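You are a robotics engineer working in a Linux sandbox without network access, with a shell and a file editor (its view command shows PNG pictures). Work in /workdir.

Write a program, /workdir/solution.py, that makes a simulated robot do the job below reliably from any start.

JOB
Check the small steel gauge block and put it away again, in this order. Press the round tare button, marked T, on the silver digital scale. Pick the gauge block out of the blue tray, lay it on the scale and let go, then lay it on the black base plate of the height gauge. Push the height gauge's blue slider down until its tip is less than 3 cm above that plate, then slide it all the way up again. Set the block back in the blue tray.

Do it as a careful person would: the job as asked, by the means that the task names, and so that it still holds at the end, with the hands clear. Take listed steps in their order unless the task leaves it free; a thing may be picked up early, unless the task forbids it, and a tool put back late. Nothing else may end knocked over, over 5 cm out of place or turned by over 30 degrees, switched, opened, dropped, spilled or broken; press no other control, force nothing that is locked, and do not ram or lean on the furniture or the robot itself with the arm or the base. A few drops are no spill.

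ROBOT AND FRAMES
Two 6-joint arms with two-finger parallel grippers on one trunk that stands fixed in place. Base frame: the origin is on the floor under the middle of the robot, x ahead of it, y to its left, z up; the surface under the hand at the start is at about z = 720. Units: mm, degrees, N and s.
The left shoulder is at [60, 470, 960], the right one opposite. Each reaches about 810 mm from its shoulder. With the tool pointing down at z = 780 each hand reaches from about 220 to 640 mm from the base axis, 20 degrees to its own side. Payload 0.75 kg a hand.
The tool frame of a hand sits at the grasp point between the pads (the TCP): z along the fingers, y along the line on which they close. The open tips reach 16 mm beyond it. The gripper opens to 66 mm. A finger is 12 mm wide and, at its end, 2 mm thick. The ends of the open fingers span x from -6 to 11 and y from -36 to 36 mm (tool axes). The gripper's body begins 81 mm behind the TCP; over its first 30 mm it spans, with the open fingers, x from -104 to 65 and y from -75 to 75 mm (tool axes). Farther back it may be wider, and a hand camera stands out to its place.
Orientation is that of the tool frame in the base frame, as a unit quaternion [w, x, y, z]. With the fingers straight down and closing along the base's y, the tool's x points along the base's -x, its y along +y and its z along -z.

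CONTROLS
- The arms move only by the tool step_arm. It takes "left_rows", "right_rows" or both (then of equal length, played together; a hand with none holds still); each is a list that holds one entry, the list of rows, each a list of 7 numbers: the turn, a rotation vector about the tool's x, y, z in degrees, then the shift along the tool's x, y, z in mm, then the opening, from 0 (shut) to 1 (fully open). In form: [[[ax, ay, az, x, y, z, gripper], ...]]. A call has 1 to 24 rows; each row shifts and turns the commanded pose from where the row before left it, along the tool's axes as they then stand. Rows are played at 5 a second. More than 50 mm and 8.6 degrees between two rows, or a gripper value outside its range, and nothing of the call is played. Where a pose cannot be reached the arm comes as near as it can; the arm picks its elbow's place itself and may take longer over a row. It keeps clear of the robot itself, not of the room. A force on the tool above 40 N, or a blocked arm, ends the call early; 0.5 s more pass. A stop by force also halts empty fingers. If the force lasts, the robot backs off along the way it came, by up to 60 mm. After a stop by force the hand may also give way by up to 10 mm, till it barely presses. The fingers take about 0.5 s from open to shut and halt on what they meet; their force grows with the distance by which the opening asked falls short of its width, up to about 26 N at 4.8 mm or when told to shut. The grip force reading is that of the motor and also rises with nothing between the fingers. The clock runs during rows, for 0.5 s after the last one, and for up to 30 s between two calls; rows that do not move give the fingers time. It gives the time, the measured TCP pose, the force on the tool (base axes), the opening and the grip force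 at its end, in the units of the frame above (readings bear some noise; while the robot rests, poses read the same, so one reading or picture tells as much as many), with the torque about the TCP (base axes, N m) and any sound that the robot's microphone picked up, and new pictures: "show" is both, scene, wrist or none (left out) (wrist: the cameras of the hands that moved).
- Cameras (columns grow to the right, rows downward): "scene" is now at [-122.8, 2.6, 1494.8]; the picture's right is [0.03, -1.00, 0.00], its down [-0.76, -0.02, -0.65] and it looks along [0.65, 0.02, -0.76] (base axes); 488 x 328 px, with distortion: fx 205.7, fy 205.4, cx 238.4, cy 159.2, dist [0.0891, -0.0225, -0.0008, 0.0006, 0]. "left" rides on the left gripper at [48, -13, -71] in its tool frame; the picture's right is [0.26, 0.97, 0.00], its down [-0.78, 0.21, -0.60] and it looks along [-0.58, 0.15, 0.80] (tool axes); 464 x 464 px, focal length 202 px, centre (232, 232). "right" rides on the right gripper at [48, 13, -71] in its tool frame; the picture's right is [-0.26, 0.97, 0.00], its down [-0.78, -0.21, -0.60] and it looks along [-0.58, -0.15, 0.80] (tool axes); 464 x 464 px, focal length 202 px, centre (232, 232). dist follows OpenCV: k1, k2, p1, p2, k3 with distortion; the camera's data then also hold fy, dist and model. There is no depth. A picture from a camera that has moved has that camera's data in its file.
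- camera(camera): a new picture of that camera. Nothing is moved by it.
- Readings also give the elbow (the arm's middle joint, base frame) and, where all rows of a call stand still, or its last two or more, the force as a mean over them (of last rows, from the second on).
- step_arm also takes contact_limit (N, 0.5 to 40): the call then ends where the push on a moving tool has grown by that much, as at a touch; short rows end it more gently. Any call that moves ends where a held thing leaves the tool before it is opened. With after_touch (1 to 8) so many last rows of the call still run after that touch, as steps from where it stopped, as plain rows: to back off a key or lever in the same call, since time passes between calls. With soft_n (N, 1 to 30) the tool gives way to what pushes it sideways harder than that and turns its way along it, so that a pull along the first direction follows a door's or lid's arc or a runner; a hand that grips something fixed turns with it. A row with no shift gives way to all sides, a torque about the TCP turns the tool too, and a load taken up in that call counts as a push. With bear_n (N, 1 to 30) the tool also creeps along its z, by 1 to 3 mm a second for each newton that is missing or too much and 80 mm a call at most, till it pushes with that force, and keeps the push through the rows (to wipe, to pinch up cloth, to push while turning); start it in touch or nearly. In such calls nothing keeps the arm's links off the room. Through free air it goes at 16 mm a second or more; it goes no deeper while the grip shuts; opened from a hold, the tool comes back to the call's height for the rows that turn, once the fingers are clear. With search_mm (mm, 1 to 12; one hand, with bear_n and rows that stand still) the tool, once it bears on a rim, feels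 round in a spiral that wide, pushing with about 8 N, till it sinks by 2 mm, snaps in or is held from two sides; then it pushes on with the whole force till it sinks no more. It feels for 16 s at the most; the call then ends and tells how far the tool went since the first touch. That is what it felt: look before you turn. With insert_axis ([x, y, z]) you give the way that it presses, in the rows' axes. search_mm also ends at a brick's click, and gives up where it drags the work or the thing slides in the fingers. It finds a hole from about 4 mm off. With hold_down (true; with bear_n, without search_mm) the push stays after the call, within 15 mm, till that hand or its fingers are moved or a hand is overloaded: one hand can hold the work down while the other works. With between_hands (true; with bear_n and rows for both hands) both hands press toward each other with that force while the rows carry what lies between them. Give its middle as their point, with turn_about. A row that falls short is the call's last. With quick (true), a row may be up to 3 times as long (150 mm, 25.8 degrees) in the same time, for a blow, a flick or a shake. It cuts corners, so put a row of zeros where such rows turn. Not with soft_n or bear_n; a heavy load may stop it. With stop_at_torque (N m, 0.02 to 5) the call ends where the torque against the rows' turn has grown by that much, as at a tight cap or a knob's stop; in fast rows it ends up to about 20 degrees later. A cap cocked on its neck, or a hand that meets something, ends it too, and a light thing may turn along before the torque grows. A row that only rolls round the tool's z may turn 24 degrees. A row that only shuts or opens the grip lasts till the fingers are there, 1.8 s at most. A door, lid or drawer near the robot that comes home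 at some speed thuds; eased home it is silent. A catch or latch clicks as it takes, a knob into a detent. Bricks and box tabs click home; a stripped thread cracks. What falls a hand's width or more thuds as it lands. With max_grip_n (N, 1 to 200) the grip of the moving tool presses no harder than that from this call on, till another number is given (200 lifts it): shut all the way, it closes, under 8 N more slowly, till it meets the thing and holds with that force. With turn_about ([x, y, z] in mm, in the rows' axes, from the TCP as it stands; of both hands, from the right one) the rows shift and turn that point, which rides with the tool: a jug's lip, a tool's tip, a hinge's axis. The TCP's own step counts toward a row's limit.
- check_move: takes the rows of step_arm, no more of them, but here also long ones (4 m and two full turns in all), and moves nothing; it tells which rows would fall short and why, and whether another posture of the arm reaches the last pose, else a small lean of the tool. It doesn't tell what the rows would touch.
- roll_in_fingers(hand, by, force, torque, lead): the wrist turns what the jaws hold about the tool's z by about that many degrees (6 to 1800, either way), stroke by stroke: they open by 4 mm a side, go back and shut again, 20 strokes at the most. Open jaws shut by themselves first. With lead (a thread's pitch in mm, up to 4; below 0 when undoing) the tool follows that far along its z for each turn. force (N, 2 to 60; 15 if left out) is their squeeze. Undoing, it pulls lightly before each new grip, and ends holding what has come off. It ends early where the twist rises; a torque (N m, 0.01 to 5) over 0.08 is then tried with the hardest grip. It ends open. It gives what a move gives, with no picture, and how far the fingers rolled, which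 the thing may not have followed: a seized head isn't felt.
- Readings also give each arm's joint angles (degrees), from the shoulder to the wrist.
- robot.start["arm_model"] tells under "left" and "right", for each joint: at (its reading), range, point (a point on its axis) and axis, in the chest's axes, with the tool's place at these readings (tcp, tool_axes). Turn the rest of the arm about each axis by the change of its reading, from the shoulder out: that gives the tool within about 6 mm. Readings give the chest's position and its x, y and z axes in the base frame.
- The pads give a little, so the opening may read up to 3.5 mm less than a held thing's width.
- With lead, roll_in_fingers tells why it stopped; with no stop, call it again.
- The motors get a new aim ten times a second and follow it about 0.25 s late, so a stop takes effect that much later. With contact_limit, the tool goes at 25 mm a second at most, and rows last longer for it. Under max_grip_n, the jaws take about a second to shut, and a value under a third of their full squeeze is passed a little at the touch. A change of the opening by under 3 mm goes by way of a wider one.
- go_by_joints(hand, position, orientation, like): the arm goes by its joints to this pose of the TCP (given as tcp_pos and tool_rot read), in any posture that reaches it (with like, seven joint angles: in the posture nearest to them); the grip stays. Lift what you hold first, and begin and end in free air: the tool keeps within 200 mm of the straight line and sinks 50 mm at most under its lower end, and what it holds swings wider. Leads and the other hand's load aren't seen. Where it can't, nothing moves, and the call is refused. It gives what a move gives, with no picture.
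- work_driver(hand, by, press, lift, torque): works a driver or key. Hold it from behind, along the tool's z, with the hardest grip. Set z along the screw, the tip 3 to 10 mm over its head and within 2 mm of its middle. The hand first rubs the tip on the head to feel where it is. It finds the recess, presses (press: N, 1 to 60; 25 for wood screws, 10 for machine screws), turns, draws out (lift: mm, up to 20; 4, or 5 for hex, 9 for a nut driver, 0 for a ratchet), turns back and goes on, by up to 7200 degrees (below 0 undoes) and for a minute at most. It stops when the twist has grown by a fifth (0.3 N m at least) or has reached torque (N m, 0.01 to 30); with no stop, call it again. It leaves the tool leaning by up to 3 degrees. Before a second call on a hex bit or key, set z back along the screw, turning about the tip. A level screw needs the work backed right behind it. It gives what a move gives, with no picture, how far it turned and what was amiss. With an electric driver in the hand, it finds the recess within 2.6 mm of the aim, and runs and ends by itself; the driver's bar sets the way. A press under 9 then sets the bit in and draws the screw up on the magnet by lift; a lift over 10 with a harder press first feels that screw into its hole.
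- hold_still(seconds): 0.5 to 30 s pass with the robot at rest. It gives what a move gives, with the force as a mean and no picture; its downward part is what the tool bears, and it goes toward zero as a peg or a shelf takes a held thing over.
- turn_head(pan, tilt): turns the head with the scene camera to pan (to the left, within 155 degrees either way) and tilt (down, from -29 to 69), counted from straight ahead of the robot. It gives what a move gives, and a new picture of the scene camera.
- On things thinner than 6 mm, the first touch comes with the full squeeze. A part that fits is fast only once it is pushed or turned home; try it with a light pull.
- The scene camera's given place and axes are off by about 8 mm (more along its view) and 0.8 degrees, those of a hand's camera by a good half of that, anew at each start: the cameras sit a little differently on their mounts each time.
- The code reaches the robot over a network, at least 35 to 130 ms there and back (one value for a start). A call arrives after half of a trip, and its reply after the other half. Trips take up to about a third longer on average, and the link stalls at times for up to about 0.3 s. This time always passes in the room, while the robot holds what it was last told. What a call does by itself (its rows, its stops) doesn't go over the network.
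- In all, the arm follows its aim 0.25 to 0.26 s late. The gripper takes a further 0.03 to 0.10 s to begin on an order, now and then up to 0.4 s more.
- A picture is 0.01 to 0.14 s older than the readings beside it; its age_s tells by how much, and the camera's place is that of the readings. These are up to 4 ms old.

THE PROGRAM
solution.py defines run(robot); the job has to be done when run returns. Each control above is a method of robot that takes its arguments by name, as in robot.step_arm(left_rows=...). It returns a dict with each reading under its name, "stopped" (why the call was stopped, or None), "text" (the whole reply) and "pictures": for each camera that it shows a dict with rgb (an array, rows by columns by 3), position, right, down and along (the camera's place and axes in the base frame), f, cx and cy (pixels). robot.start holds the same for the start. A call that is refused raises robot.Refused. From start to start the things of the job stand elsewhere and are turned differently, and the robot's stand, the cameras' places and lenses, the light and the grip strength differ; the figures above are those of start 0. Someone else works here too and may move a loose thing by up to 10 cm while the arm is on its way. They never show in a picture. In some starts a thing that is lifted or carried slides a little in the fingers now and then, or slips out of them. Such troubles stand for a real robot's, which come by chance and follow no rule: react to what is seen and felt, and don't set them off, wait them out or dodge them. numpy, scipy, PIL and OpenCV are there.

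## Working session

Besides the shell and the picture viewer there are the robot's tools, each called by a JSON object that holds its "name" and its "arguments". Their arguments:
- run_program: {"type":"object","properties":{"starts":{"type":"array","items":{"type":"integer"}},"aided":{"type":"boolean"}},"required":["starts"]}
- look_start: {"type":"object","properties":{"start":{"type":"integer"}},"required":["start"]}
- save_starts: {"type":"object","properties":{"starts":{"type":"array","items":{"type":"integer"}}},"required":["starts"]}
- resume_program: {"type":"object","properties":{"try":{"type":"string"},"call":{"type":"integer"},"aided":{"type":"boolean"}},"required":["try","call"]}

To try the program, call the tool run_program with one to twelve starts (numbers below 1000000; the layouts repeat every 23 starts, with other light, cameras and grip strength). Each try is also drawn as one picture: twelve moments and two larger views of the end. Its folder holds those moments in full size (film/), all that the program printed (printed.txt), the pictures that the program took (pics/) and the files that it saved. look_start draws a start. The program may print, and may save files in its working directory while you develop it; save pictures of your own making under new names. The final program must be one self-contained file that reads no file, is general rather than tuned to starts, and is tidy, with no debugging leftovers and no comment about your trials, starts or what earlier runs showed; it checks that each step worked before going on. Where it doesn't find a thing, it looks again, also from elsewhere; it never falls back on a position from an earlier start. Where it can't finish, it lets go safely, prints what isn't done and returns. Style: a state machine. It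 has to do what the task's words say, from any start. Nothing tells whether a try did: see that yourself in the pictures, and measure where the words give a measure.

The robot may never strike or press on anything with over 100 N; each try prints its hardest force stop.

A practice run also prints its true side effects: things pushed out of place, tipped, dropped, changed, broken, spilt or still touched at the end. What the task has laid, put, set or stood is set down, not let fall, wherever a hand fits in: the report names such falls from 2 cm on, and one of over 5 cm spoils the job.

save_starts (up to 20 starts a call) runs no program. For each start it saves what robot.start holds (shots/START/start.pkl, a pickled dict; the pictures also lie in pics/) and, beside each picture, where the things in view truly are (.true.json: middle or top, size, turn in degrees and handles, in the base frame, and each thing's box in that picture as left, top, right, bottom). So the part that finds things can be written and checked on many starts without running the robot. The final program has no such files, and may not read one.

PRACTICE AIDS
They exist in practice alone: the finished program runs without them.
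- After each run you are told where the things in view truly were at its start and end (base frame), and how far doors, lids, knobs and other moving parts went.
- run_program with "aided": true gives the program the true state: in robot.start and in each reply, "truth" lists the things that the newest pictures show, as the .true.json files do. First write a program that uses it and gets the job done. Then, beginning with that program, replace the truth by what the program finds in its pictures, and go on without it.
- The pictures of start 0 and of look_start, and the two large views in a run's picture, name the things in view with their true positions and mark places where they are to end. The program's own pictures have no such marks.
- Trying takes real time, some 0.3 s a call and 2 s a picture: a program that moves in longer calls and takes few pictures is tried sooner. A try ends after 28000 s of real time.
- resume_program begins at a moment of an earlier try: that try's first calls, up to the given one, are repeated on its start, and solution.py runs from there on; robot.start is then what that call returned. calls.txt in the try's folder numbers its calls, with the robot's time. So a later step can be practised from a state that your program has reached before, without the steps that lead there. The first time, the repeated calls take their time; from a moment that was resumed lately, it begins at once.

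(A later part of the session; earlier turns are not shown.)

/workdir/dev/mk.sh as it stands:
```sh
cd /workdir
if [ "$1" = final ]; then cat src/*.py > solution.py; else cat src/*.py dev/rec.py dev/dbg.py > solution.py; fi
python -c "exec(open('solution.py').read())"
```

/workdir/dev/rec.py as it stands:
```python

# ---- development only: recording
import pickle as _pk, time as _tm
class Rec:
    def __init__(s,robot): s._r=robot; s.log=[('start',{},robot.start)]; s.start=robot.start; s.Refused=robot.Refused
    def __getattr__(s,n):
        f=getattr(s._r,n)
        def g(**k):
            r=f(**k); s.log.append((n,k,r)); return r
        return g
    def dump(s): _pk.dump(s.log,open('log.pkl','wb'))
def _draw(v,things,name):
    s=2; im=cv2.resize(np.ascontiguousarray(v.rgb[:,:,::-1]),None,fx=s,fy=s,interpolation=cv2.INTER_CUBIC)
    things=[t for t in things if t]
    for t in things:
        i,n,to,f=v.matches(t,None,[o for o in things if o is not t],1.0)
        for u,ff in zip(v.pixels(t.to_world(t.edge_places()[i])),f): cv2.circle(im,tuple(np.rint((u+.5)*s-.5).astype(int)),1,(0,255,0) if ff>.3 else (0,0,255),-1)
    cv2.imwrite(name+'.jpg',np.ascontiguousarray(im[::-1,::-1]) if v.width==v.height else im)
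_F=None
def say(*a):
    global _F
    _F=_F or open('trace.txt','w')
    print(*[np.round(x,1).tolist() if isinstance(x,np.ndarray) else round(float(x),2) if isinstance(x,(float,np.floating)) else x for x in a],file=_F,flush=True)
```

```bash
cd /workdir; diff -ru /tmp/src_036 src; awk 'length>120' src/*.py; ls runs | tail -3
```

```text
diff -ru /tmp/src_036/g_hand.py src/g_hand.py
--- /tmp/src_036/g_hand.py	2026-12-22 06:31:20.801075486 +0000
+++ src/g_hand.py	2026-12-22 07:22:47.556629788 +0000
@@ -15,6 +15,7 @@
         self.level = np.zeros(3)
         self.opening = FULL_OPENING
         self.laden = False
+        self.mishaps = []
         self.note(robot.start)
         self.mount = Mount(robot.start["pictures"][side], self.read)
 
@@ -122,7 +123,13 @@
             room = min(room, (clearances(points, things, BENCH) * 80 / np.clip(far, 1, 80))[far > 25].min())
         if room < 4:
             return math.inf
-        return (max(10 - spare, 0) / 5) ** 2 + (max(25 - room, 0) / 10) ** 2
+        return (max(10 - spare, 0) / 5) ** 2 + (max(25 - room, 0) / 10) ** 2 + self.reluctance(poses[0])
+
+    def reluctance(self, pose):
+        """The cost of a pose like those in which things have gone wrong more than once."""
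+        count = sum(ramp(norm(turn_vector(pose.rot @ old.rot.T)), 14, 7) * ramp(norm(pose.place - old.place), 220, 150)
+                    for old in self.mishaps)
+        return 1.5 * max(count - 1, 0) if count < 5 else math.inf
 
     def route(self, goal, things):
         """The most direct way to a pose that keeps clear of the things."""
@@ -147,9 +154,9 @@
 
         def paths(first):
             yield line(first, goal)
-            top = max(first.place[2], goal.place[2])
-            for lift, back in sorted(itertools.product((0, 30, 80, 160, 290), (0, 60, 130)), key=sum):
-                a, b = via(first, back, top + lift), via(goal, back, top + lift)
+            detours = sorted(itertools.product((0, 30, 80, 160, 290), (0, 60, 130)), key=sum)
+            for floor, (lift, back) in itertools.product((max(first.place[2], goal.place[2]), BENCH), detours):
+                a, b = (via(end, back, max(end.place[2], floor) + lift) for end in (first, goal))
                 for legs, middle in ((line, line), (line, swing), (swing, swing)):
                     yield legs(first, a) + middle(a, b) + legs(b, goal)
 
@@ -164,6 +171,7 @@
             if found > best_margin:
                 best, best_margin = path, found
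         if best is None:
+            self.mishaps.append(goal)
             raise Trouble(f"there is no clear way for the {self.side} hand")
         return best
 
diff -ru /tmp/src_036/h_bench.py src/h_bench.py
--- /tmp/src_036/h_bench.py	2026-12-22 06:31:20.801039104 +0000
+++ src/h_bench.py	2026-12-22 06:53:21.895509535 +0000
@@ -3,7 +3,8 @@
 # ---------------------------------------------------------------- what is known of the bench
 
 FINE = (9, 6, 4, 3, 2, 1.5)
-SURE = 0.42
+# Scores of a fit: enough where the thing is expected, enough anywhere.
+FAIR, SURE = 0.34, 0.42
 # Proofs of a block: worth a second look, enough where it is expected, enough anywhere.
 FAINT, LIKELY, PLAIN = 0.14, 0.23, 0.36
 
@@ -116,7 +117,7 @@
         tries = view.search(thing, plane(reach, 2), span(8, 4), [view.level], 2, 4) + [(thing, view.level)]
         others = [other for other in self.all() if other is not thing]
         found, level = best_fit(view, tries, (8, 8, 5, 0), (0.7, 0.7, 4), FINE[2:], others)
-        if found.score < 0.34 or found.evidence < 0.04 or norm(found.place - thing.place) > reach + 2:
+        if found.score < FAIR or found.evidence < 0.04 or norm(found.place - thing.place) > reach + 2:
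             return None
         view.level = level
         return found
@@ -130,7 +131,8 @@
         tries = [(guess, view.level) for guess in guesses[:3]]
         tries += [t for guess in guesses[:2] for t in view.search(guess, plane(12, 3), span(3, 3), tilts, 3, 2)]
         found, level = best_fit(view, tries, (10, 10, 4, 6), (3, 3, 6), FINE[1:])
-        if found.score < SURE:
+        expected = norm(found.place - gauge.place) < 15 and abs(found.travel - gauge.travel) < 9
+        if found.score < (FAIR if expected else SURE):
             return None
         view.level = level
         self.update("gauge", found)
diff -ru /tmp/src_036/i_plan.py src/i_plan.py
--- /tmp/src_036/i_plan.py	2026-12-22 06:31:20.801150721 +0000
+++ src/i_plan.py	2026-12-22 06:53:21.897706532 +0000
@@ -5,6 +5,7 @@
 TILTS = (8, 14, 20, 25, 30, 36, 42)
 TIP_GAP = 3.5
 SLIDE = 70.0
+LOW_ENOUGH = 26.0
 FORK_OPENING = 30.0
 LOOK = 130.0
 # How the block is held: its model, the tool's tilt, quarter turns, opening and height over the planned one.
@@ -44,6 +45,11 @@
     return Pose(tab - rot @ (FINGERTIP - 7 * EZ), rot)
 
 
+def tip_height(travel):
+    """How far the gauge's tip is above its plate when the slider is that far down."""
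+    return TIP[2] - travel - PLATE_TOP
+
+
 def fork_play(tilt):
     """How far the forked fingers move from the middle before one of them meets the tab."""
     pitch = math.radians(abs(90 - tilt))
diff -ru /tmp/src_036/j_job.py src/j_job.py
--- /tmp/src_036/j_job.py	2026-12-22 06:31:20.801108051 +0000
+++ src/j_job.py	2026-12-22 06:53:21.897054368 +0000
@@ -395,15 +395,16 @@
             self.hand.move(self.hand.pose.line_to(middle.backed(distance), 8))
 
     def slide_down(self):
-        start = self.fork_slider()
-        self.hand.set_opening(FORK_OPENING)
-        end = SLIDE + fork_play(self.fork.tilt)
-        for travel in [*stages(start, end, 20), end]:
-            self.stroke(self.hand.pose.line_to(self.fork_at(travel), 7))
-        self.hand.set_opening(FULL_OPENING)
-        height = TIP[2] - self.read_slider() - PLATE_TOP
-        if height > 26:
-            raise Trouble(f"the tip is still {height:.0f} mm above the plate")
+        travel = self.fork_slider()
+        if tip_height(travel) > LOW_ENOUGH:
+            self.hand.set_opening(FORK_OPENING)
+            end = SLIDE + fork_play(self.fork.tilt)
+            for stage in [*stages(travel, end, 20), end]:
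+                self.stroke(self.hand.pose.line_to(self.fork_at(stage), 7))
+            self.hand.set_opening(FULL_OPENING)
+            travel = self.read_slider()
+        if tip_height(travel) > LOW_ENOUGH:
+            raise Trouble(f"the tip is still {tip_height(travel):.0f} mm above the plate")
         return self.next_step()
 
     def slide_up(self):
@@ -440,6 +441,7 @@
         """Back the working hand away from what it was at; returns the state to go on in."""
         hand = self.hand
         if hand is not None:
+            hand.mishaps.append(hand.pose)
             if hand.laden and hand.width < 5:
                 hand.laden, self.lost_at = False, hand.pose.to_world(PAD) * (1, 1, 0) + BENCH * EZ
             with contextlib.suppress(Trouble, self.robot.Refused):
037_start3
037_start5
037_start9
```

```bash
cd /workdir; sh dev/mk.sh; rm -rf /tmp/src_038; cp -r src /tmp/src_038; df -h /workdir | tail -1
```

```text
/dev/vda        252G   11G   71G  14% /
```

{"name": "run_program", "arguments": {"starts": [118,119,120,121,122,123,124,125,126,127,128,129]}}

```text
start 118: the program ran to its end; ended at 277 s after 153 calls; force stops 0; side effects: none; picture: runs/038_start118/film.png
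truly, at the start (base frame, mm): digital scale tare button middle [384.0, -40.0, 739.0], slid to -0.0 (shut 0.0, open 2.0); gauge block middle [350.0, 195.0, 728.0], turned -90.0 degrees; digital scale pan top [488.0, 15.0, 738.0], turned -90.0 degrees; height gauge plate top [518.0, 295.0, 760.0], turned -90.0 degrees; gauge slider middle [605.0, 292.0, 908.0], slid to 1.5 (shut 0.0, open 90.0); parts tray top [350.0, 195.0, 724.0], turned 0.0 degrees; digital scale middle [470.0, 15.0, 729.0], turned -90.0 degrees; parts tray middle [350.0, 195.0, 737.0], turned 0.0 degrees
truly, at the end (base frame, mm): digital scale tare button middle [384.0, -40.0, 739.0], slid to -0.0 (shut 0.0, open 2.0); gauge block middle [355.0, 193.0, 728.0], turned -91.0 degrees; digital scale pan top [488.0, 15.0, 738.0], turned -90.0 degrees; height gauge plate top [518.0, 295.0, 760.0], turned -90.0 degrees; gauge slider middle [605.0, 292.0, 909.0], slid to 0.1 (shut 0.0, open 90.0); parts tray top [350.0, 195.0, 724.0], turned 0.0 degrees
truly, parts that move: digital scale tare button slides from 0 (shut) to 2 (open) mm: -0 at the start, -0 to 2 on the way, -0 at the end; gauge slider slides from 0 (shut) to 90 (open) mm: 1.5 at the start, -0 to 74.4 on the way, 0.1 at the end
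The job is done.

start 119: the program ran to its end; ended at 253 s after 159 calls; force stops 0; side effects: none; picture: runs/038_start119/film.png
truly, at the start (base frame, mm): digital scale tare button middle [364.0, -35.0, 739.0], slid to -0.0 (shut 0.0, open 2.0); gauge block middle [330.0, 200.0, 728.0], turned -90.0 degrees; digital scale pan top [468.0, 20.0, 738.0], turned -90.0 degrees; height gauge plate top [498.0, 300.0, 760.0], turned -90.0 degrees; gauge slider middle [585.0, 297.0, 908.0], slid to 1.5 (shut 0.0, open 90.0); parts tray top [330.0, 200.0, 724.0], turned 0.0 degrees
truly, at the end (base frame, mm): gauge block middle [327.0, 198.0, 728.0], turned -92.0 degrees; digital scale pan top [468.0, 20.0, 738.0], turned -90.0 degrees; height gauge plate top [498.0, 300.0, 760.0], turned -90.0 degrees; gauge slider middle [585.0, 297.0, 909.0], slid to 0.0 (shut 0.0, open 90.0); parts tray top [330.0, 200.0, 724.0], turned 0.0 degrees
truly, parts that move: digital scale tare button slides from 0 (shut) to 2 (open) mm: -0 at the start, -0 to 2 on the way, -0 at the end; gauge slider slides from 0 (shut) to 90 (open) mm: 1.5 at the start, -0 to 76.1 on the way, 0 at the end
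The job is done.

start 120: the program ran to its end; ended at 288 s after 187 calls; force stops 0; side effects: none; picture: runs/038_start120/film.png
truly, at the start (base frame, mm): digital scale tare button middle [322.0, -371.0, 739.0], slid to -0.0 (shut 0.0, open 2.0); gauge block middle [464.0, -181.0, 728.0], turned -135.0 degrees; digital scale pan top [434.0, -406.0, 738.0], turned -135.0 degrees; height gauge plate top [653.0, -229.0, 760.0], turned -135.0 degrees; gauge slider middle [713.0, -293.0, 908.0], slid to 1.5 (shut 0.0, open 90.0); parts tray top [464.0, -181.0, 724.0], turned -45.0 degrees; milled part middle [735.0, 571.0, 946.0], turned -135.0 degrees; milled part middle [819.0, 486.0, 976.0], turned -135.0 degrees
truly, at the end (base frame, mm): digital scale tare button middle [322.0, -371.0, 739.0], slid to -0.0 (shut 0.0, open 2.0); gauge block middle [463.0, -182.0, 728.0], turned -136.0 degrees; digital scale pan top [434.0, -406.0, 738.0], turned -135.0 degrees; height gauge plate top [654.0, -229.0, 760.0], turned -135.0 degrees; gauge slider middle [713.0, -293.0, 909.0], slid to 0.1 (shut 0.0, open 90.0); parts tray top [464.0, -181.0, 724.0], turned -45.0 degrees; digital scale middle [421.0, -393.0, 729.0], turned -135.0 degrees; aluminium blank middle [474.0, -595.0, 732.0], turned -132.0 degrees
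truly, parts that move: digital scale tare button slides from 0 (shut) to 2 (open) mm: -0 at the start, -0 to 2 on the way, -0 at the end; gauge slider slides from 0 (shut) to 90 (open) mm: 1.5 at the start, -0 to 77.6 on the way, 0.1 at the end
Could not slide the slider up: the slider is still 2 mm down.
The job is done.

start 121: the program ran to its end; ended at 264 s after 160 calls; force stops 0; side effects: none; picture: runs/038_start121/film.png
truly, at the start (base frame, mm): digital scale tare button middle [434.0, 86.0, 739.0], slid to -0.0 (shut 0.0, open 2.0); gauge block middle [400.0, 321.0, 728.0], turned -90.0 degrees; digital scale pan top [538.0, 141.0, 738.0], turned -90.0 degrees; height gauge plate top [568.0, 421.0, 760.0], turned -90.0 degrees; gauge slider middle [655.0, 418.0, 908.0], slid to 1.5 (shut 0.0, open 90.0); parts tray top [400.0, 321.0, 724.0], turned 0.0 degrees
truly, at the end (base frame, mm): gauge block middle [412.0, 318.0, 728.0], turned -72.0 degrees; digital scale pan top [537.0, 140.0, 738.0], turned -90.0 degrees; height gauge plate top [568.0, 421.0, 760.0], turned -90.0 degrees; gauge slider middle [655.0, 418.0, 909.0], slid to 0.1 (shut 0.0, open 90.0); parts tray top [400.0, 321.0, 724.0], turned 0.0 degrees; parts tray middle [400.0, 321.0, 737.0], turned 0.0 degrees
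truly, parts that move: digital scale tare button slides from 0 (shut) to 2 (open) mm: -0 at the start, -0 to 2 on the way, -0 at the end; gauge slider slides from 0 (shut) to 90 (open) mm: 1.5 at the start, -0 to 76.5 on the way, 0.1 at the end
The job is done.

start 122: the program ran to its end; ended at 332 s after 185 calls; force stops 0; side effects: none; picture: runs/038_start122/film.png
truly, at the start (base frame, mm): digital scale tare button middle [334.0, -187.0, 739.0], slid to -0.0 (shut 0.0, open 2.0); gauge block middle [300.0, 48.0, 728.0], turned -90.0 degrees; digital scale pan top [438.0, -132.0, 738.0], turned -90.0 degrees; height gauge plate top [468.0, 148.0, 760.0], turned -90.0 degrees; gauge slider middle [555.0, 145.0, 908.0], slid to 1.5 (shut 0.0, open 90.0); parts tray top [300.0, 48.0, 724.0], turned 0.0 degrees; parts tray middle [300.0, 48.0, 737.0], turned 0.0 degrees; height gauge middle [495.0, 148.0, 858.0], turned -90.0 degrees; digital scale middle [420.0, -132.0, 729.0], turned -90.0 degrees
truly, at the end (base frame, mm): digital scale tare button middle [334.0, -187.0, 739.0], slid to -0.0 (shut 0.0, open 2.0); gauge block middle [299.0, 54.0, 728.0], turned -91.0 degrees; digital scale pan top [438.0, -132.0, 738.0], turned -90.0 degrees; height gauge plate top [468.0, 148.0, 760.0], turned -90.0 degrees; gauge slider middle [555.0, 145.0, 909.0], slid to 0.1 (shut 0.0, open 90.0); parts tray top [300.0, 47.0, 724.0], turned 0.0 degrees; milled part middle [256.0, 823.0, 1007.0], turned -90.0 degrees; wiping cloth middle [505.0, 480.0, 730.0], turned -87.0 degrees; milled part middle [136.0, 823.0, 976.0], turned -90.0 degrees
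truly, parts that move: digital scale tare button slides from 0 (shut) to 2 (open) mm: -0 at the start, -0 to 2 on the way, -0 at the end; gauge slider slides from 0 (shut) to 90 (open) mm: 1.5 at the start, -0 to 74.9 on the way, 0.1 at the end
Could not pick up the block: the block slipped out of the fingers.
The job is done.

start 123: the program ran to its end; ended at 258 s after 159 calls; force stops 0; side effects: none; picture: runs/038_start123/film.png
truly, at the start (base frame, mm): digital scale tare button middle [384.0, -156.0, 739.0], slid to -0.0 (shut 0.0, open 2.0); gauge block middle [350.0, 79.0, 728.0], turned -90.0 degrees; digital scale pan top [488.0, -101.0, 738.0], turned -90.0 degrees; height gauge plate top [518.0, 179.0, 760.0], turned -90.0 degrees; gauge slider middle [605.0, 176.0, 908.0], slid to 1.5 (shut 0.0, open 90.0); parts tray top [350.0, 79.0, 724.0], turned 0.0 degrees; digital scale middle [470.0, -101.0, 729.0], turned -90.0 degrees; parts tray middle [350.0, 79.0, 737.0], turned 0.0 degrees; height gauge middle [545.0, 179.0, 858.0], turned -90.0 degrees
truly, at the end (base frame, mm): digital scale tare button middle [384.0, -156.0, 739.0], slid to -0.0 (shut 0.0, open 2.0); gauge block middle [350.0, 75.0, 728.0], turned -89.0 degrees; digital scale pan top [488.0, -101.0, 738.0], turned -90.0 degrees; height gauge plate top [518.0, 179.0, 760.0], turned -90.0 degrees; gauge slider middle [605.0, 176.0, 908.0], slid to 0.9 (shut 0.0, open 90.0); parts tray top [350.0, 79.0, 724.0], turned 0.0 degrees
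truly, parts that move: digital scale tare button slides from 0 (shut) to 2 (open) mm: -0 at the start, -0 to 2 on the way, -0 at the end; gauge slider slides from 0 (shut) to 90 (open) mm: 1.5 at the start, -0 to 79.8 on the way, 0.9 at the end
The job is done.

start 124: the program ran to its end; ended at 262 s after 159 calls; force stops 0; side effects: none; picture: runs/038_start124/film.png
truly, at the start (base frame, mm): digital scale tare button middle [384.0, -149.0, 739.0], slid to -0.0 (shut 0.0, open 2.0); gauge block middle [350.0, 86.0, 728.0], turned -90.0 degrees; digital scale pan top [488.0, -94.0, 738.0], turned -90.0 degrees; height gauge plate top [518.0, 186.0, 760.0], turned -90.0 degrees; gauge slider middle [605.0, 183.0, 908.0], slid to 1.5 (shut 0.0, open 90.0); parts tray top [350.0, 86.0, 724.0], turned 0.0 degrees; parts tray middle [350.0, 86.0, 737.0], turned 0.0 degrees; digital scale middle [470.0, -94.0, 729.0], turned -90.0 degrees; height gauge middle [545.0, 186.0, 858.0], turned -90.0 degrees
truly, at the end (base frame, mm): digital scale tare button middle [384.0, -149.0, 739.0], slid to -0.0 (shut 0.0, open 2.0); gauge block middle [352.0, 85.0, 728.0], turned -91.0 degrees; digital scale pan top [488.0, -94.0, 738.0], turned -90.0 degrees; height gauge plate top [518.0, 186.0, 760.0], turned -90.0 degrees; gauge slider middle [605.0, 183.0, 909.0], slid to 0.1 (shut 0.0, open 90.0); parts tray top [350.0, 86.0, 724.0], turned 0.0 degrees
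truly, parts that move: digital scale tare button slides from 0 (shut) to 2 (open) mm: -0 at the start, -0 to 2 on the way, -0 at the end; gauge slider slides from 0 (shut) to 90 (open) mm: 1.5 at the start, -0 to 74.3 on the way, 0.1 at the end
The job is done.

start 125: the program ran to its end; ended at 253 s after 151 calls; force stops 0; side effects: none; picture: runs/038_start125/film.png
truly, at the start (base frame, mm): digital scale tare button middle [443.0, 170.0, 739.0], slid to -0.0 (shut 0.0, open 2.0); gauge block middle [253.0, 313.0, 728.0], turned -45.0 degrees; digital scale pan top [478.0, 283.0, 738.0], turned -45.0 degrees; height gauge plate top [301.0, 502.0, 760.0], turned -45.0 degrees; gauge slider middle [365.0, 561.0, 908.0], slid to 1.5 (shut 0.0, open 90.0); parts tray top [253.0, 313.0, 724.0], turned 45.0 degrees; height gauge middle [320.0, 521.0, 858.0], turned -45.0 degrees; parts tray middle [253.0, 313.0, 737.0], turned 45.0 degrees
truly, at the end (base frame, mm): digital scale tare button middle [443.0, 170.0, 739.0], slid to -0.0 (shut 0.0, open 2.0); gauge block middle [269.0, 327.0, 728.0], turned -44.0 degrees; digital scale pan top [478.0, 283.0, 738.0], turned -45.0 degrees; height gauge plate top [301.0, 502.0, 760.0], turned -45.0 degrees; gauge slider middle [365.0, 562.0, 909.0], slid to 0.0 (shut 0.0, open 90.0); parts tray top [253.0, 312.0, 724.0], turned 45.0 degrees; height gauge middle [320.0, 521.0, 858.0], turned -45.0 degrees; parts tray middle [253.0, 312.0, 737.0], turned 45.0 degrees; chip brush middle [525.0, 500.0, 728.0], turned -39.0 degrees
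truly, parts that move: digital scale tare button slides from 0 (shut) to 2 (open) mm: -0 at the start, -0 to 2 on the way, -0 at the end; gauge slider slides from 0 (shut) to 90 (open) mm: 1.5 at the start, -0 to 72.7 on the way, 0 at the end
The job is done.

start 126: the program ran to its end; ended at 263 s after 159 calls; force stops 0; side effects: none; picture: runs/038_start126/film.png
truly, at the start (base frame, mm): digital scale tare button middle [434.0, -33.0, 739.0], slid to -0.0 (shut 0.0, open 2.0); gauge block middle [400.0, 202.0, 728.0], turned -90.0 degrees; digital scale pan top [538.0, 22.0, 738.0], turned -90.0 degrees; height gauge plate top [568.0, 302.0, 760.0], turned -90.0 degrees; gauge slider middle [655.0, 299.0, 908.0], slid to 1.5 (shut 0.0, open 90.0); parts tray top [400.0, 202.0, 724.0], turned 0.0 degrees; parts tray middle [400.0, 202.0, 737.0], turned 0.0 degrees; digital scale middle [520.0, 22.0, 729.0], turned -90.0 degrees
truly, at the end (base frame, mm): gauge block middle [395.0, 200.0, 728.0], turned -91.0 degrees; digital scale pan top [538.0, 22.0, 738.0], turned -90.0 degrees; height gauge plate top [568.0, 302.0, 760.0], turned -90.0 degrees; gauge slider middle [655.0, 299.0, 909.0], slid to 0.0 (shut 0.0, open 90.0); parts tray top [400.0, 202.0, 724.0], turned 0.0 degrees
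truly, parts that move: digital scale tare button slides from 0 (shut) to 2 (open) mm: -0 at the start, -0 to 2 on the way, -0 at the end; gauge slider slides from 0 (shut) to 90 (open) mm: 1.5 at the start, -0 to 73.5 on the way, 0 at the end
The job is done.

start 127: the program ran to its end; ended at 316 s after 191 calls; force stops 0; side effects: none; picture: runs/038_start127/film.png
truly, at the start (base frame, mm): digital scale tare button middle [434.0, 65.0, 739.0], slid to -0.0 (shut 0.0, open 2.0); gauge block middle [400.0, 300.0, 728.0], turned -90.0 degrees; digital scale pan top [538.0, 120.0, 738.0], turned -90.0 degrees; height gauge plate top [568.0, 400.0, 760.0], turned -90.0 degrees; gauge slider middle [655.0, 397.0, 908.0], slid to 1.5 (shut 0.0, open 90.0); parts tray top [400.0, 300.0, 724.0], turned 0.0 degrees
truly, at the end (base frame, mm): gauge block middle [398.0, 297.0, 728.0], turned 89.0 degrees; digital scale pan top [538.0, 120.0, 738.0], turned -90.0 degrees; height gauge plate top [568.0, 400.0, 760.0], turned -90.0 degrees; gauge slider middle [655.0, 397.0, 909.0], slid to 0.1 (shut 0.0, open 90.0); parts tray top [400.0, 300.0, 724.0], turned 0.0 degrees; parts tray middle [400.0, 300.0, 737.0], turned 0.0 degrees
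truly, parts that move: digital scale tare button slides from 0 (shut) to 2 (open) mm: -0 at the start, -0 to 2 on the way, -0 at the end; gauge slider slides from 0 (shut) to 90 (open) mm: 1.5 at the start, -0 to 72.9 on the way, 0.1 at the end
Could not pick up the block: the block was not where it had been.
The job is done.

start 128: the program ran to its end; ended at 296 s after 187 calls; force stops 0; side effects: none; picture: runs/038_start128/film.png
truly, at the start (base frame, mm): digital scale tare button middle [384.0, 94.0, 739.0], slid to -0.0 (shut 0.0, open 2.0); gauge block middle [350.0, 329.0, 728.0], turned -90.0 degrees; digital scale pan top [488.0, 149.0, 738.0], turned -90.0 degrees; height gauge plate top [518.0, 429.0, 760.0], turned -90.0 degrees; gauge slider middle [605.0, 426.0, 908.0], slid to 1.5 (shut 0.0, open 90.0); parts tray top [350.0, 329.0, 724.0], turned 0.0 degrees
truly, at the end (base frame, mm): gauge block middle [354.0, 329.0, 728.0], turned 90.0 degrees; digital scale pan top [488.0, 149.0, 738.0], turned -90.0 degrees; height gauge plate top [518.0, 429.0, 760.0], turned -90.0 degrees; gauge slider middle [605.0, 426.0, 909.0], slid to 0.1 (shut 0.0, open 90.0); parts tray top [350.0, 329.0, 724.0], turned 0.0 degrees; parts tray middle [350.0, 329.0, 737.0], turned 0.0 degrees
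truly, parts that move: digital scale tare button slides from 0 (shut) to 2 (open) mm: -0 at the start, -0 to 2 on the way, -0 at the end; gauge slider slides from 0 (shut) to 90 (open) mm: 1.5 at the start, -0 to 77.6 on the way, 0.1 at the end
Could not slide the slider up: the slider is still 7 mm down.
The job is done.

start 129: the program ran to its end; ended at 299 s after 181 calls; force stops 0; side effects: none; picture: runs/038_start129/film.png
truly, at the start (base frame, mm): digital scale tare button middle [245.0, -156.0, 739.0], slid to -0.0 (shut 0.0, open 2.0); gauge block middle [387.0, 34.0, 728.0], turned -135.0 degrees; digital scale pan top [358.0, -191.0, 738.0], turned -135.0 degrees; height gauge plate top [577.0, -14.0, 760.0], turned -135.0 degrees; gauge slider middle [636.0, -78.0, 908.0], slid to 1.5 (shut 0.0, open 90.0); parts tray top [387.0, 34.0, 724.0], turned -45.0 degrees; digital scale middle [345.0, -178.0, 729.0], turned -135.0 degrees; parts tray middle [387.0, 34.0, 737.0], turned -45.0 degrees; aluminium blank middle [398.0, -380.0, 732.0], turned -132.0 degrees; chip brush middle [575.0, -238.0, 728.0], turned -129.0 degrees; height gauge middle [596.0, -33.0, 858.0], turned -135.0 degrees
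truly, at the end (base frame, mm): digital scale tare button middle [246.0, -156.0, 739.0], slid to -0.0 (shut 0.0, open 2.0); gauge block middle [361.0, 70.0, 728.0], turned 29.0 degrees; digital scale pan top [358.0, -191.0, 738.0], turned -135.0 degrees; height gauge plate top [577.0, -14.0, 760.0], turned -135.0 degrees; gauge slider middle [636.0, -78.0, 894.0], slid to 15.4 (shut 0.0, open 90.0); parts tray top [384.0, 30.0, 724.0], turned -45.0 degrees; milled part middle [317.0, -546.0, 732.0], turned -139.0 degrees; aluminium blank middle [398.0, -380.0, 732.0], turned -132.0 degrees
truly, parts that move: digital scale tare button slides from 0 (shut) to 2 (open) mm: -0 at the start, -0 to 2 on the way, -0 at the end; gauge slider slides from 0 (shut) to 90 (open) mm: 1.5 at the start, -0 to 76.7 on the way, 15.4 at the end
The job is done.
```

```bash
cd /workdir; awk '/== slide_up/{c++} c>=1' runs/038_start129/trace.txt | cut -c1-200 | head -90
```

```text
== slide_up 5 call 113
   #114 r 208.9 0 [611.6, -136.8, 832.3] miss  F [-1.4, -2.5, 3.8] w 30.4 0.9 j 55.3
   #115 r 210.5 4 [611.7, -135.6, 847.1] miss [-0.5, -1.8, -8.6] F [3.6, 2.7, 0.5] w 30.9 3.4 j 55.9
   #116 r 212.1 4 [611.4, -134.8, 865.6] miss [-0.7, -1.0, -4.7] F [2.6, 2.8, -1.1] w 30.9 2.2 j 56.1
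   #117 r 213.7 4 [610.9, -133.9, 884.4] miss [-1.1, -0.1, -0.7] F [-7.1, -8.3, 0.8] w 30.9 3.0 j 56.2
   #118 r 215.1 3 [611.2, -132.8, 898.6] miss [-0.8, 1.0, -1.4] F [-2.7, -2.9, -1.7] w 30.8 3.1 j 56.2
   #119 r 216.6 3 [610.5, -132.3, 912.1] miss [-1.6, 1.5, -2.8] F [-4.4, -2.3, -1.5] w 30.8 3.2 j 56.2
   #120 r 217.7 2 [610.7, -132.0, 917.5] miss [-1.4, 1.8, -2.2] F [-15.8, -12.6, 0.1] w 30.8 2.5 j 56.3
   #121 r 218.7 1 [610.5, -132.1, 918.6] miss [-1.6, 1.7, -3.9] F [-14.3, -10.7, -1.7] w 31.4 4.3 j 56.3
   #122 r 219.7 1 [610.5, -132.0, 918.6] miss [-1.6, 1.8, -3.9] F [-12.7, -6.4, -5.4] w 31.8 5.6 j 56.3
   #123 r 220.8 1 [610.5, -132.0, 918.4] miss [0.0, 0.0, 5.8] F [-18.6, -12.6, 0.6] w 31.3 4.0 j 56.5
   #124 r 221.8 1 [611.6, -132.1, 918.2] miss [1.1, -0.1, 5.8] F [-19.8, -14.6, 2.1] w 30.7 2.5 j 57.0
   #125 r 223.3 0 [616.2, -137.3, 925.1] miss  F [-10.1, -10.0, 2.1] w 66.1 0.1 j 57.0
   #126 r 224.8 3 [608.9, -131.9, 922.2] miss [3.6, 0.7, 12.8] F [5.8, 4.0, 2.6] w 66.1 0.0 j 57.0
   #127 r 226.1 3 [597.8, -131.2, 906.4] miss [0.2, -0.1, -1.7] F [4.3, 3.6, 3.4] w 66.1 0.1 j 56.9
   #128 r 227.3 2 [587.8, -128.9, 902.7] miss [-1.1, 0.6, -3.9] F [7.4, 6.8, -0.3] w 66.1 0.0 j 56.9
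   #129 r 228.5 2 [576.6, -128.4, 892.2] miss [-0.6, -1.1, -12.5] F [11.6, 12.6, -7.8] w 66.1 0.2 j 56.8
   #130 r 230.1 4 [554.3, -123.6, 896.0] miss [0.4, -0.6, -4.8] F [12.1, 12.9, -11.3] w 66.1 0.1 j 55.2
   #131 r 230.9 0 [554.1, -123.7, 896.1] miss  F [12.5, 12.5, -11.7] w 66.1 0.0 j 55.2
  31sl OK gauge 0.48 0.41 [620.6, -65.6, 720.0] -51.26 0.4 lv [-0.9, 1.7, 0.8]  0.5s
== pick 6 call 131
  carry 14.17 right 36 2 34.0
   #132 r 236.1 14 [523.6, -81.5, 882.4] miss [-6.4, -1.9, -5.2] F [-1.8, -0.4, -6.7] w 66.1 0.1 j 33.8
   #133 r 236.9 0 [523.6, -81.3, 883.1] miss  F [-1.7, -0.3, -6.3] w 66.1 0.0 j 33.8
  32sv OK gauge 0.58 0.39 [609.6, -50.7, 720.0] -47.5 -0.01 lv [0.6, -4.3, 10.2]  1.0s
  33fb OK 0 0.77 0.75 [579.7, -21.5, 760.0] -137.78 0.0 lv [0.6, -4.3, 7.8] gauge 0.2s
   #134 r 239.7 4 [582.7, -18.2, 857.0] miss [5.4, 5.5, 26.6] F [-26.0, -20.0, 1.1] w 33.8 0.0 j 56.7
   #135 r 240.9 2 [578.5, -20.3, 835.6] miss [1.2, 3.4, 5.2] F [0.6, 2.1, 4.6] w 33.9 0.1 j 58.4
   #136 r 241.9 1 [577.9, -26.6, 827.0] miss [0.6, -2.9, -3.4] F [7.4, 6.8, 3.2] w 34.0 0.1 j 58.4
   #137 r 242.9 1 [578.2, -27.0, 826.6] miss [0.9, -3.3, -3.8] F [2.5, 1.5, 1.8] w 34.0 0.0 j 58.4
   #138 r 243.9 1 [576.7, -23.4, 827.2] miss [-0.6, 0.3, -3.2] F [7.4, 5.6, 1.8] w 34.0 0.1 j 58.4
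   #139 r 244.7 0 [576.6, -23.3, 827.1] miss  F [5.1, 3.9, 1.5] w 34.0 0.0 j 58.4
  34fb OK 0 0.76 0.58 [574.7, -16.4, 760.0] -137.35 0.0 lv [0.4, -4.1, 5.4] gauge 0.4s
   #140 r 246.4 2 [575.4, -17.6, 809.1] miss [3.1, 1.0, 10.6] F [6.7, 4.7, 5.2] w 34.0 0.0 j 59.8
   #141 r 247.4 1 [571.7, -18.7, 797.8] miss [-0.6, -0.1, -0.7] F [6.9, 5.6, 3.6] w 34.0 0.0 j 60.6
   #142 r 248.2 0 [570.9, -19.1, 796.2] miss  F [3.3, 2.1, 4.0] w 34.0 0.2 j 60.6
  35fb OK 0 0.72 0.75 [574.5, -17.3, 760.0] -137.76 0.0 lv [0.5, -4.0, 5.1] gauge 0.3s
   #143 r 249.5 1 [571.4, -20.1, 789.0] miss [-0.7, -0.6, -0.9] F [-7.0, -6.6, 5.4] w 34.0 0.0 j 61.2
   #144 r 250.5 1 [572.1, -19.1, 784.8] miss [0.0, 0.4, -0.9] F [-14.2, -10.5, 4.0] w 34.0 0.1 j 61.8
   #145 r 251.5 1 [572.5, -17.3, 785.1] miss [0.4, 2.2, 2.8] F [7.4, 5.8, 4.2] w 34.0 0.0 j 61.8
   #146 r 252.5 1 [571.1, -18.6, 782.0] miss [-1.0, 0.9, -0.6] F [6.5, 6.3, 3.8] w 34.0 0.1 j 61.8
  sink None miss [-1.0, 0.9, -0.4]
   #147 r 254.1 0 [571.2, -18.7, 781.9] miss  F [-6.3, -5.0, 4.6] w 18.8 33.1 j 61.8
   #148 r 255.5 3 [566.1, -23.0, 787.7] miss [-5.1, -4.3, -29.2] F [20.0, 16.8, -9.7] w 18.8 33.0 j 60.8
   #149 r 256.7 2 [570.0, -20.9, 813.8] miss [-1.2, -2.2, -3.1] F [14.3, 12.4, -7.3] w 18.8 33.2 j 58.4
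== lay 6 call 149
   #150 r 260.1 11 [410.7, 0.9, 864.2] miss [3.8, 0.3, 12.6] F [-7.0, -6.9, -3.8] w 18.8 33.4 j 49.3
   #151 r 261.2 1 [408.7, 1.8, 862.6] miss [1.8, 1.2, 11.0] F [-18.9, -18.3, 0.3] w 18.8 33.1 j 49.8
   #152 r 262.1 0 [408.8, 2.2, 862.7] miss  F [-18.7, -16.9, 1.0] w 18.8 33.0 j 49.8
  36sv OK tray 0.63 0.33 [390.3, 30.6, 720.0] -44.51 0.0 lv [-0.1, -2.8, -6.2]  0.6s
   #153 r 264.3 4 [368.0, 68.0, 797.6] miss [-2.7, -0.9, -0.3] F [-15.5, -20.8, 4.0] w 18.8 33.1 j 59.4
   #154 r 265.1 0 [368.1, 68.2, 797.7] miss  F [-15.3, -18.2, 3.8] w 18.8 33.5 j 59.5
  37tr OK tray 0.6 0.21 [393.9, 26.4, 720.0] -45.75 0.0 lv [-0.1, -2.8, -5.6]  0.4s
   #155 r 266.8 2 [375.2, 71.6, 771.2] miss [0.1, 6.5, 11.3] F [-15.9, -19.1, 11.7] w 19.1 32.8 j 63.8
   #156 r 267.8 1 [375.7, 64.5, 752.7] miss [0.6, -0.6, -7.2] F [3.5, 3.7, 2.9] w 18.8 32.9 j 65.1
   #157 r 268.8 1 [375.0, 63.6, 751.5] miss [-0.1, -1.5, -8.4] F [18.9, 21.6, -2.3] w 18.8 32.5 j 64.8
   #158 r 269.8 1 [374.2, 62.4, 751.4] miss [-0.9, -2.7, -8.5] F [15.0, 17.9, -6.3] w 18.8 32.9 j 64.5
   #159 r 270.8 1 [372.8, 60.2, 751.8] miss [-2.3, -4.9, -8.1] F [-4.9, -4.5, -5.2] w 18.8 33.2 j 64.5
   #160 r 271.8 1 [373.4, 62.5, 753.3] miss [-1.7, -2.6, -6.6] F [-2.5, -3.0, -8.0] w 18.8 33.2 j 64.5
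   #161 r 272.9 1 [376.7, 67.5, 758.8] miss [1.6, 2.4, 9.2] F [5.0, 4.6, -4.8] w 18.8 33.1 j 64.4
   #162 r 273.9 1 [377.0, 67.8, 759.1] miss [1.9, 2.7, 6.3] F [7.2, 6.0, -2.7] w 18.8 32.8 j 64.4
   #163 r 274.9 1 [376.4, 67.0, 757.7] miss [1.3, 1.9, 4.6] F [-6.8, -8.6, 0.5] w 18.8 33.6 j 64.4
   #164 r 275.9 1 [376.4, 66.5, 757.1] miss [1.3, 1.4, 5.3] F [-2.0, -2.7, 2.4] w 18.8 33.6 j 64.4
   #165 r 277.0 1 [374.5, 64.9, 752.4] miss [-0.6, -0.2, 0.9] F [-14.5, -17.6, 4.5] w 18.8 33.0 j 64.9
   #166 r 278.0 1 [374.3, 65.3, 751.7] miss [-0.8, 0.2, 2.6] F [-18.1, -20.3, 8.0] w 18.8 32.9 j 65.1
   #167 r 279.0 1 [374.9, 66.1, 751.7] miss [-0.2, 1.0, 2.9] F [-18.5, -20.5, 9.2] w 18.8 33.3 j 65.3
   #168 r 280.1 1 [377.0, 67.5, 751.4] miss [1.9, 2.4, 2.6] F [1.2, 1.8, 5.9] w 18.8 33.0 j 65.3
   #169 r 281.1 1 [377.1, 67.6, 751.4] miss [2.0, 2.5, 2.8] F [-1.3, -1.0, 6.8] w 18.8 32.9 j 65.3
   #170 r 282.1 1 [377.0, 67.5, 751.4] miss [1.9, 2.4, 2.8] F [4.7, 5.4, 6.4] w 18.8 32.8 j 65.3
   #171 r 283.1 1 [374.7, 65.6, 749.3] miss [-0.4, 0.5, 0.7] F [6.0, 7.5, 6.3] w 18.8 32.8 j 65.3
   #172 r 284.1 1 [374.5, 65.4, 749.3] miss [-0.6, 0.3, 2.5] F [-7.0, -6.4, 8.6] w 18.8 32.9 j 65.3
   #173 r 285.1 1 [374.4, 65.2, 749.0] miss [-0.7, 0.1, 2.2] F [-7.7, -6.5, 10.9] w 18.8 33.4 j 65.3
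  sink 5.35 miss [-0.7, 0.1, 3.1]
   #174 r 286.1 1 [374.1, 65.0, 748.9] miss [-0.3, -0.2, -8.5] F [8.7, 13.2, 3.2] w 18.8 32.8 j 65.3
   #175 r 287.7 0 [373.4, 60.8, 744.4] miss  F [-2.1, -2.8, 5.0] w 33.8 0.1 j 65.5
   #176 r 288.9 2 [368.9, 54.9, 769.7] miss [-4.5, -5.9, -24.7] F [17.4, 21.6, -8.4] w 33.9 0.0 j 62.1
   #177 r 290.1 2 [372.0, 58.4, 790.4] miss [-1.4, -2.4, -4.0] F [9.2, 11.2, -7.6] w 33.9 0.0 j 60.1
== check 6 call 177
   #178 r 291.5 3 [410.6, -2.4, 857.7] miss [1.1, 3.3, 5.6] F [20.5, 19.2, -5.2] w 33.9 0.1 j 49.4
   #179 r 293.1 0 [409.2, -3.7, 857.6] miss  F [21.0, 17.3, -3.7] w 66.0 0.0 j 49.1
   #180 r 293.9 0 [409.2, -3.7, 857.7] miss  F [20.0, 17.4, -4.4] w 66.0 0.1 j 49.1
  38sv OK tray 0.67 0.47 [386.2, 26.5, 720.0] -44.19 0.0 lv [-0.0, -2.6, -6.3]  0.7s
  39fb OK 0 0.73 0.58 [364.5, 65.6, 724.0] -60.57 0.0 lv [-0.2, -2.7, -9.1] tray 0.2s
== clear 7 call 180
   #181 r 299.3 18 [326.8, -476.0, 1118.9] miss [-3.2, -6.0, -1.1] F [-2.2, 0.8, -9.9] w 66.0 0.1 j -14.5
```

```bash
cd /workdir; awk '/== slide_up/{c++} c==1' runs/038_start128/trace.txt | cut -c1-170 | head -30; ls runs/038_start129/film
```

```text
== slide_up 5 call 106
   #107 l 181.2 0 [610.9, 372.6, 832.1] miss  F [-14.9, 7.4, 4.7] w 29.7 0.0 j 57.8
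   #108 l 182.5 3 [610.2, 373.5, 832.9] miss [-1.6, 0.6, -15.5] F [3.5, -1.5, -6.1] w 29.7 0.0 j 57.8
   #109 l 183.7 2 [609.9, 373.5, 839.7] miss [-1.9, 0.6, -8.7] F [23.9, -14.0, -15.1] w 30.2 2.3 j 56.7
   #110 l 185.5 5 [609.1, 371.5, 861.5] miss [-2.6, -1.1, -3.5] F [-8.8, 3.9, -9.7] w 30.7 3.2 j 56.7
   #111 l 187.0 4 [610.5, 370.0, 881.2] miss [-1.1, -2.5, -0.7] F [1.1, -3.8, -12.2] w 30.7 3.1 j 56.6
   #112 l 188.4 3 [612.1, 370.2, 898.5] miss [0.5, -2.2, -0.2] F [2.2, -4.7, -12.8] w 30.7 3.3 j 56.6
   #113 l 189.8 3 [611.5, 369.8, 916.3] miss [-0.1, -2.6, 0.7] F [17.9, -14.8, -14.9] w 30.6 3.2 j 56.5
   #114 l 190.7 1 [611.8, 371.7, 918.6] miss [0.2, -0.7, -1.8] F [7.7, -8.7, -13.3] w 31.0 4.6 j 56.5
   #115 l 191.7 1 [611.8, 371.7, 918.9] miss [0.0, 0.0, 6.3] F [-7.1, -0.2, -9.5] w 31.3 4.8 j 56.5
   #116 l 192.7 1 [611.7, 371.7, 919.0] miss [-0.1, 0.0, 6.1] F [-15.0, 4.7, -4.2] w 31.2 4.5 j 56.5
   #117 l 193.6 1 [611.6, 371.8, 919.0] miss [-0.1, 0.1, 6.0] F [-19.2, 6.6, -0.7] w 30.7 4.0 j 56.6
   #118 l 195.2 0 [612.0, 373.1, 922.8] miss  F [-6.4, -2.1, -1.0] w 65.9 0.0 j 56.6
   #119 l 196.3 2 [610.9, 373.5, 919.8] miss [2.7, 7.2, 10.0] F [-15.9, 10.2, 7.1] w 65.8 0.1 j 57.0
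   #120 l 197.7 3 [605.3, 361.4, 908.7] miss [0.9, 2.1, -0.5] F [-16.9, 12.1, 6.3] w 65.9 0.1 j 58.4
   #121 l 198.9 2 [601.3, 351.3, 908.4] miss [1.2, -0.1, -0.2] F [-6.6, 6.7, 2.6] w 65.9 0.1 j 58.5
   #122 l 200.0 2 [593.9, 339.9, 908.8] miss [-0.4, -1.0, 1.0] F [-9.2, 7.5, 5.5] w 65.9 0.1 j 58.5
   #123 l 201.4 3 [582.7, 322.0, 905.1] miss [-0.1, 2.1, -1.1] F [-15.2, 13.8, 6.9] w 65.9 0.1 j 59.2
   #124 l 202.1 0 [582.7, 321.9, 905.1] miss  F [-14.6, 12.3, 6.5] w 65.9 0.0 j 59.2
  30sl OK gauge 0.52 0.49 [545.5, 431.1, 720.0] 2.32 7.06 lv [-2.8, -0.3, -5.7]  0.5s
!! the slider is still 7 mm down
== recover 5 call 124
00_0s.png
01_27s.png
02_46s.png
03_71s.png
04_88s.png
05_105s.png
06_140s.png
07_166s.png
08_195s.png
09_218s.png
10_257s.png
11_299s.png
```

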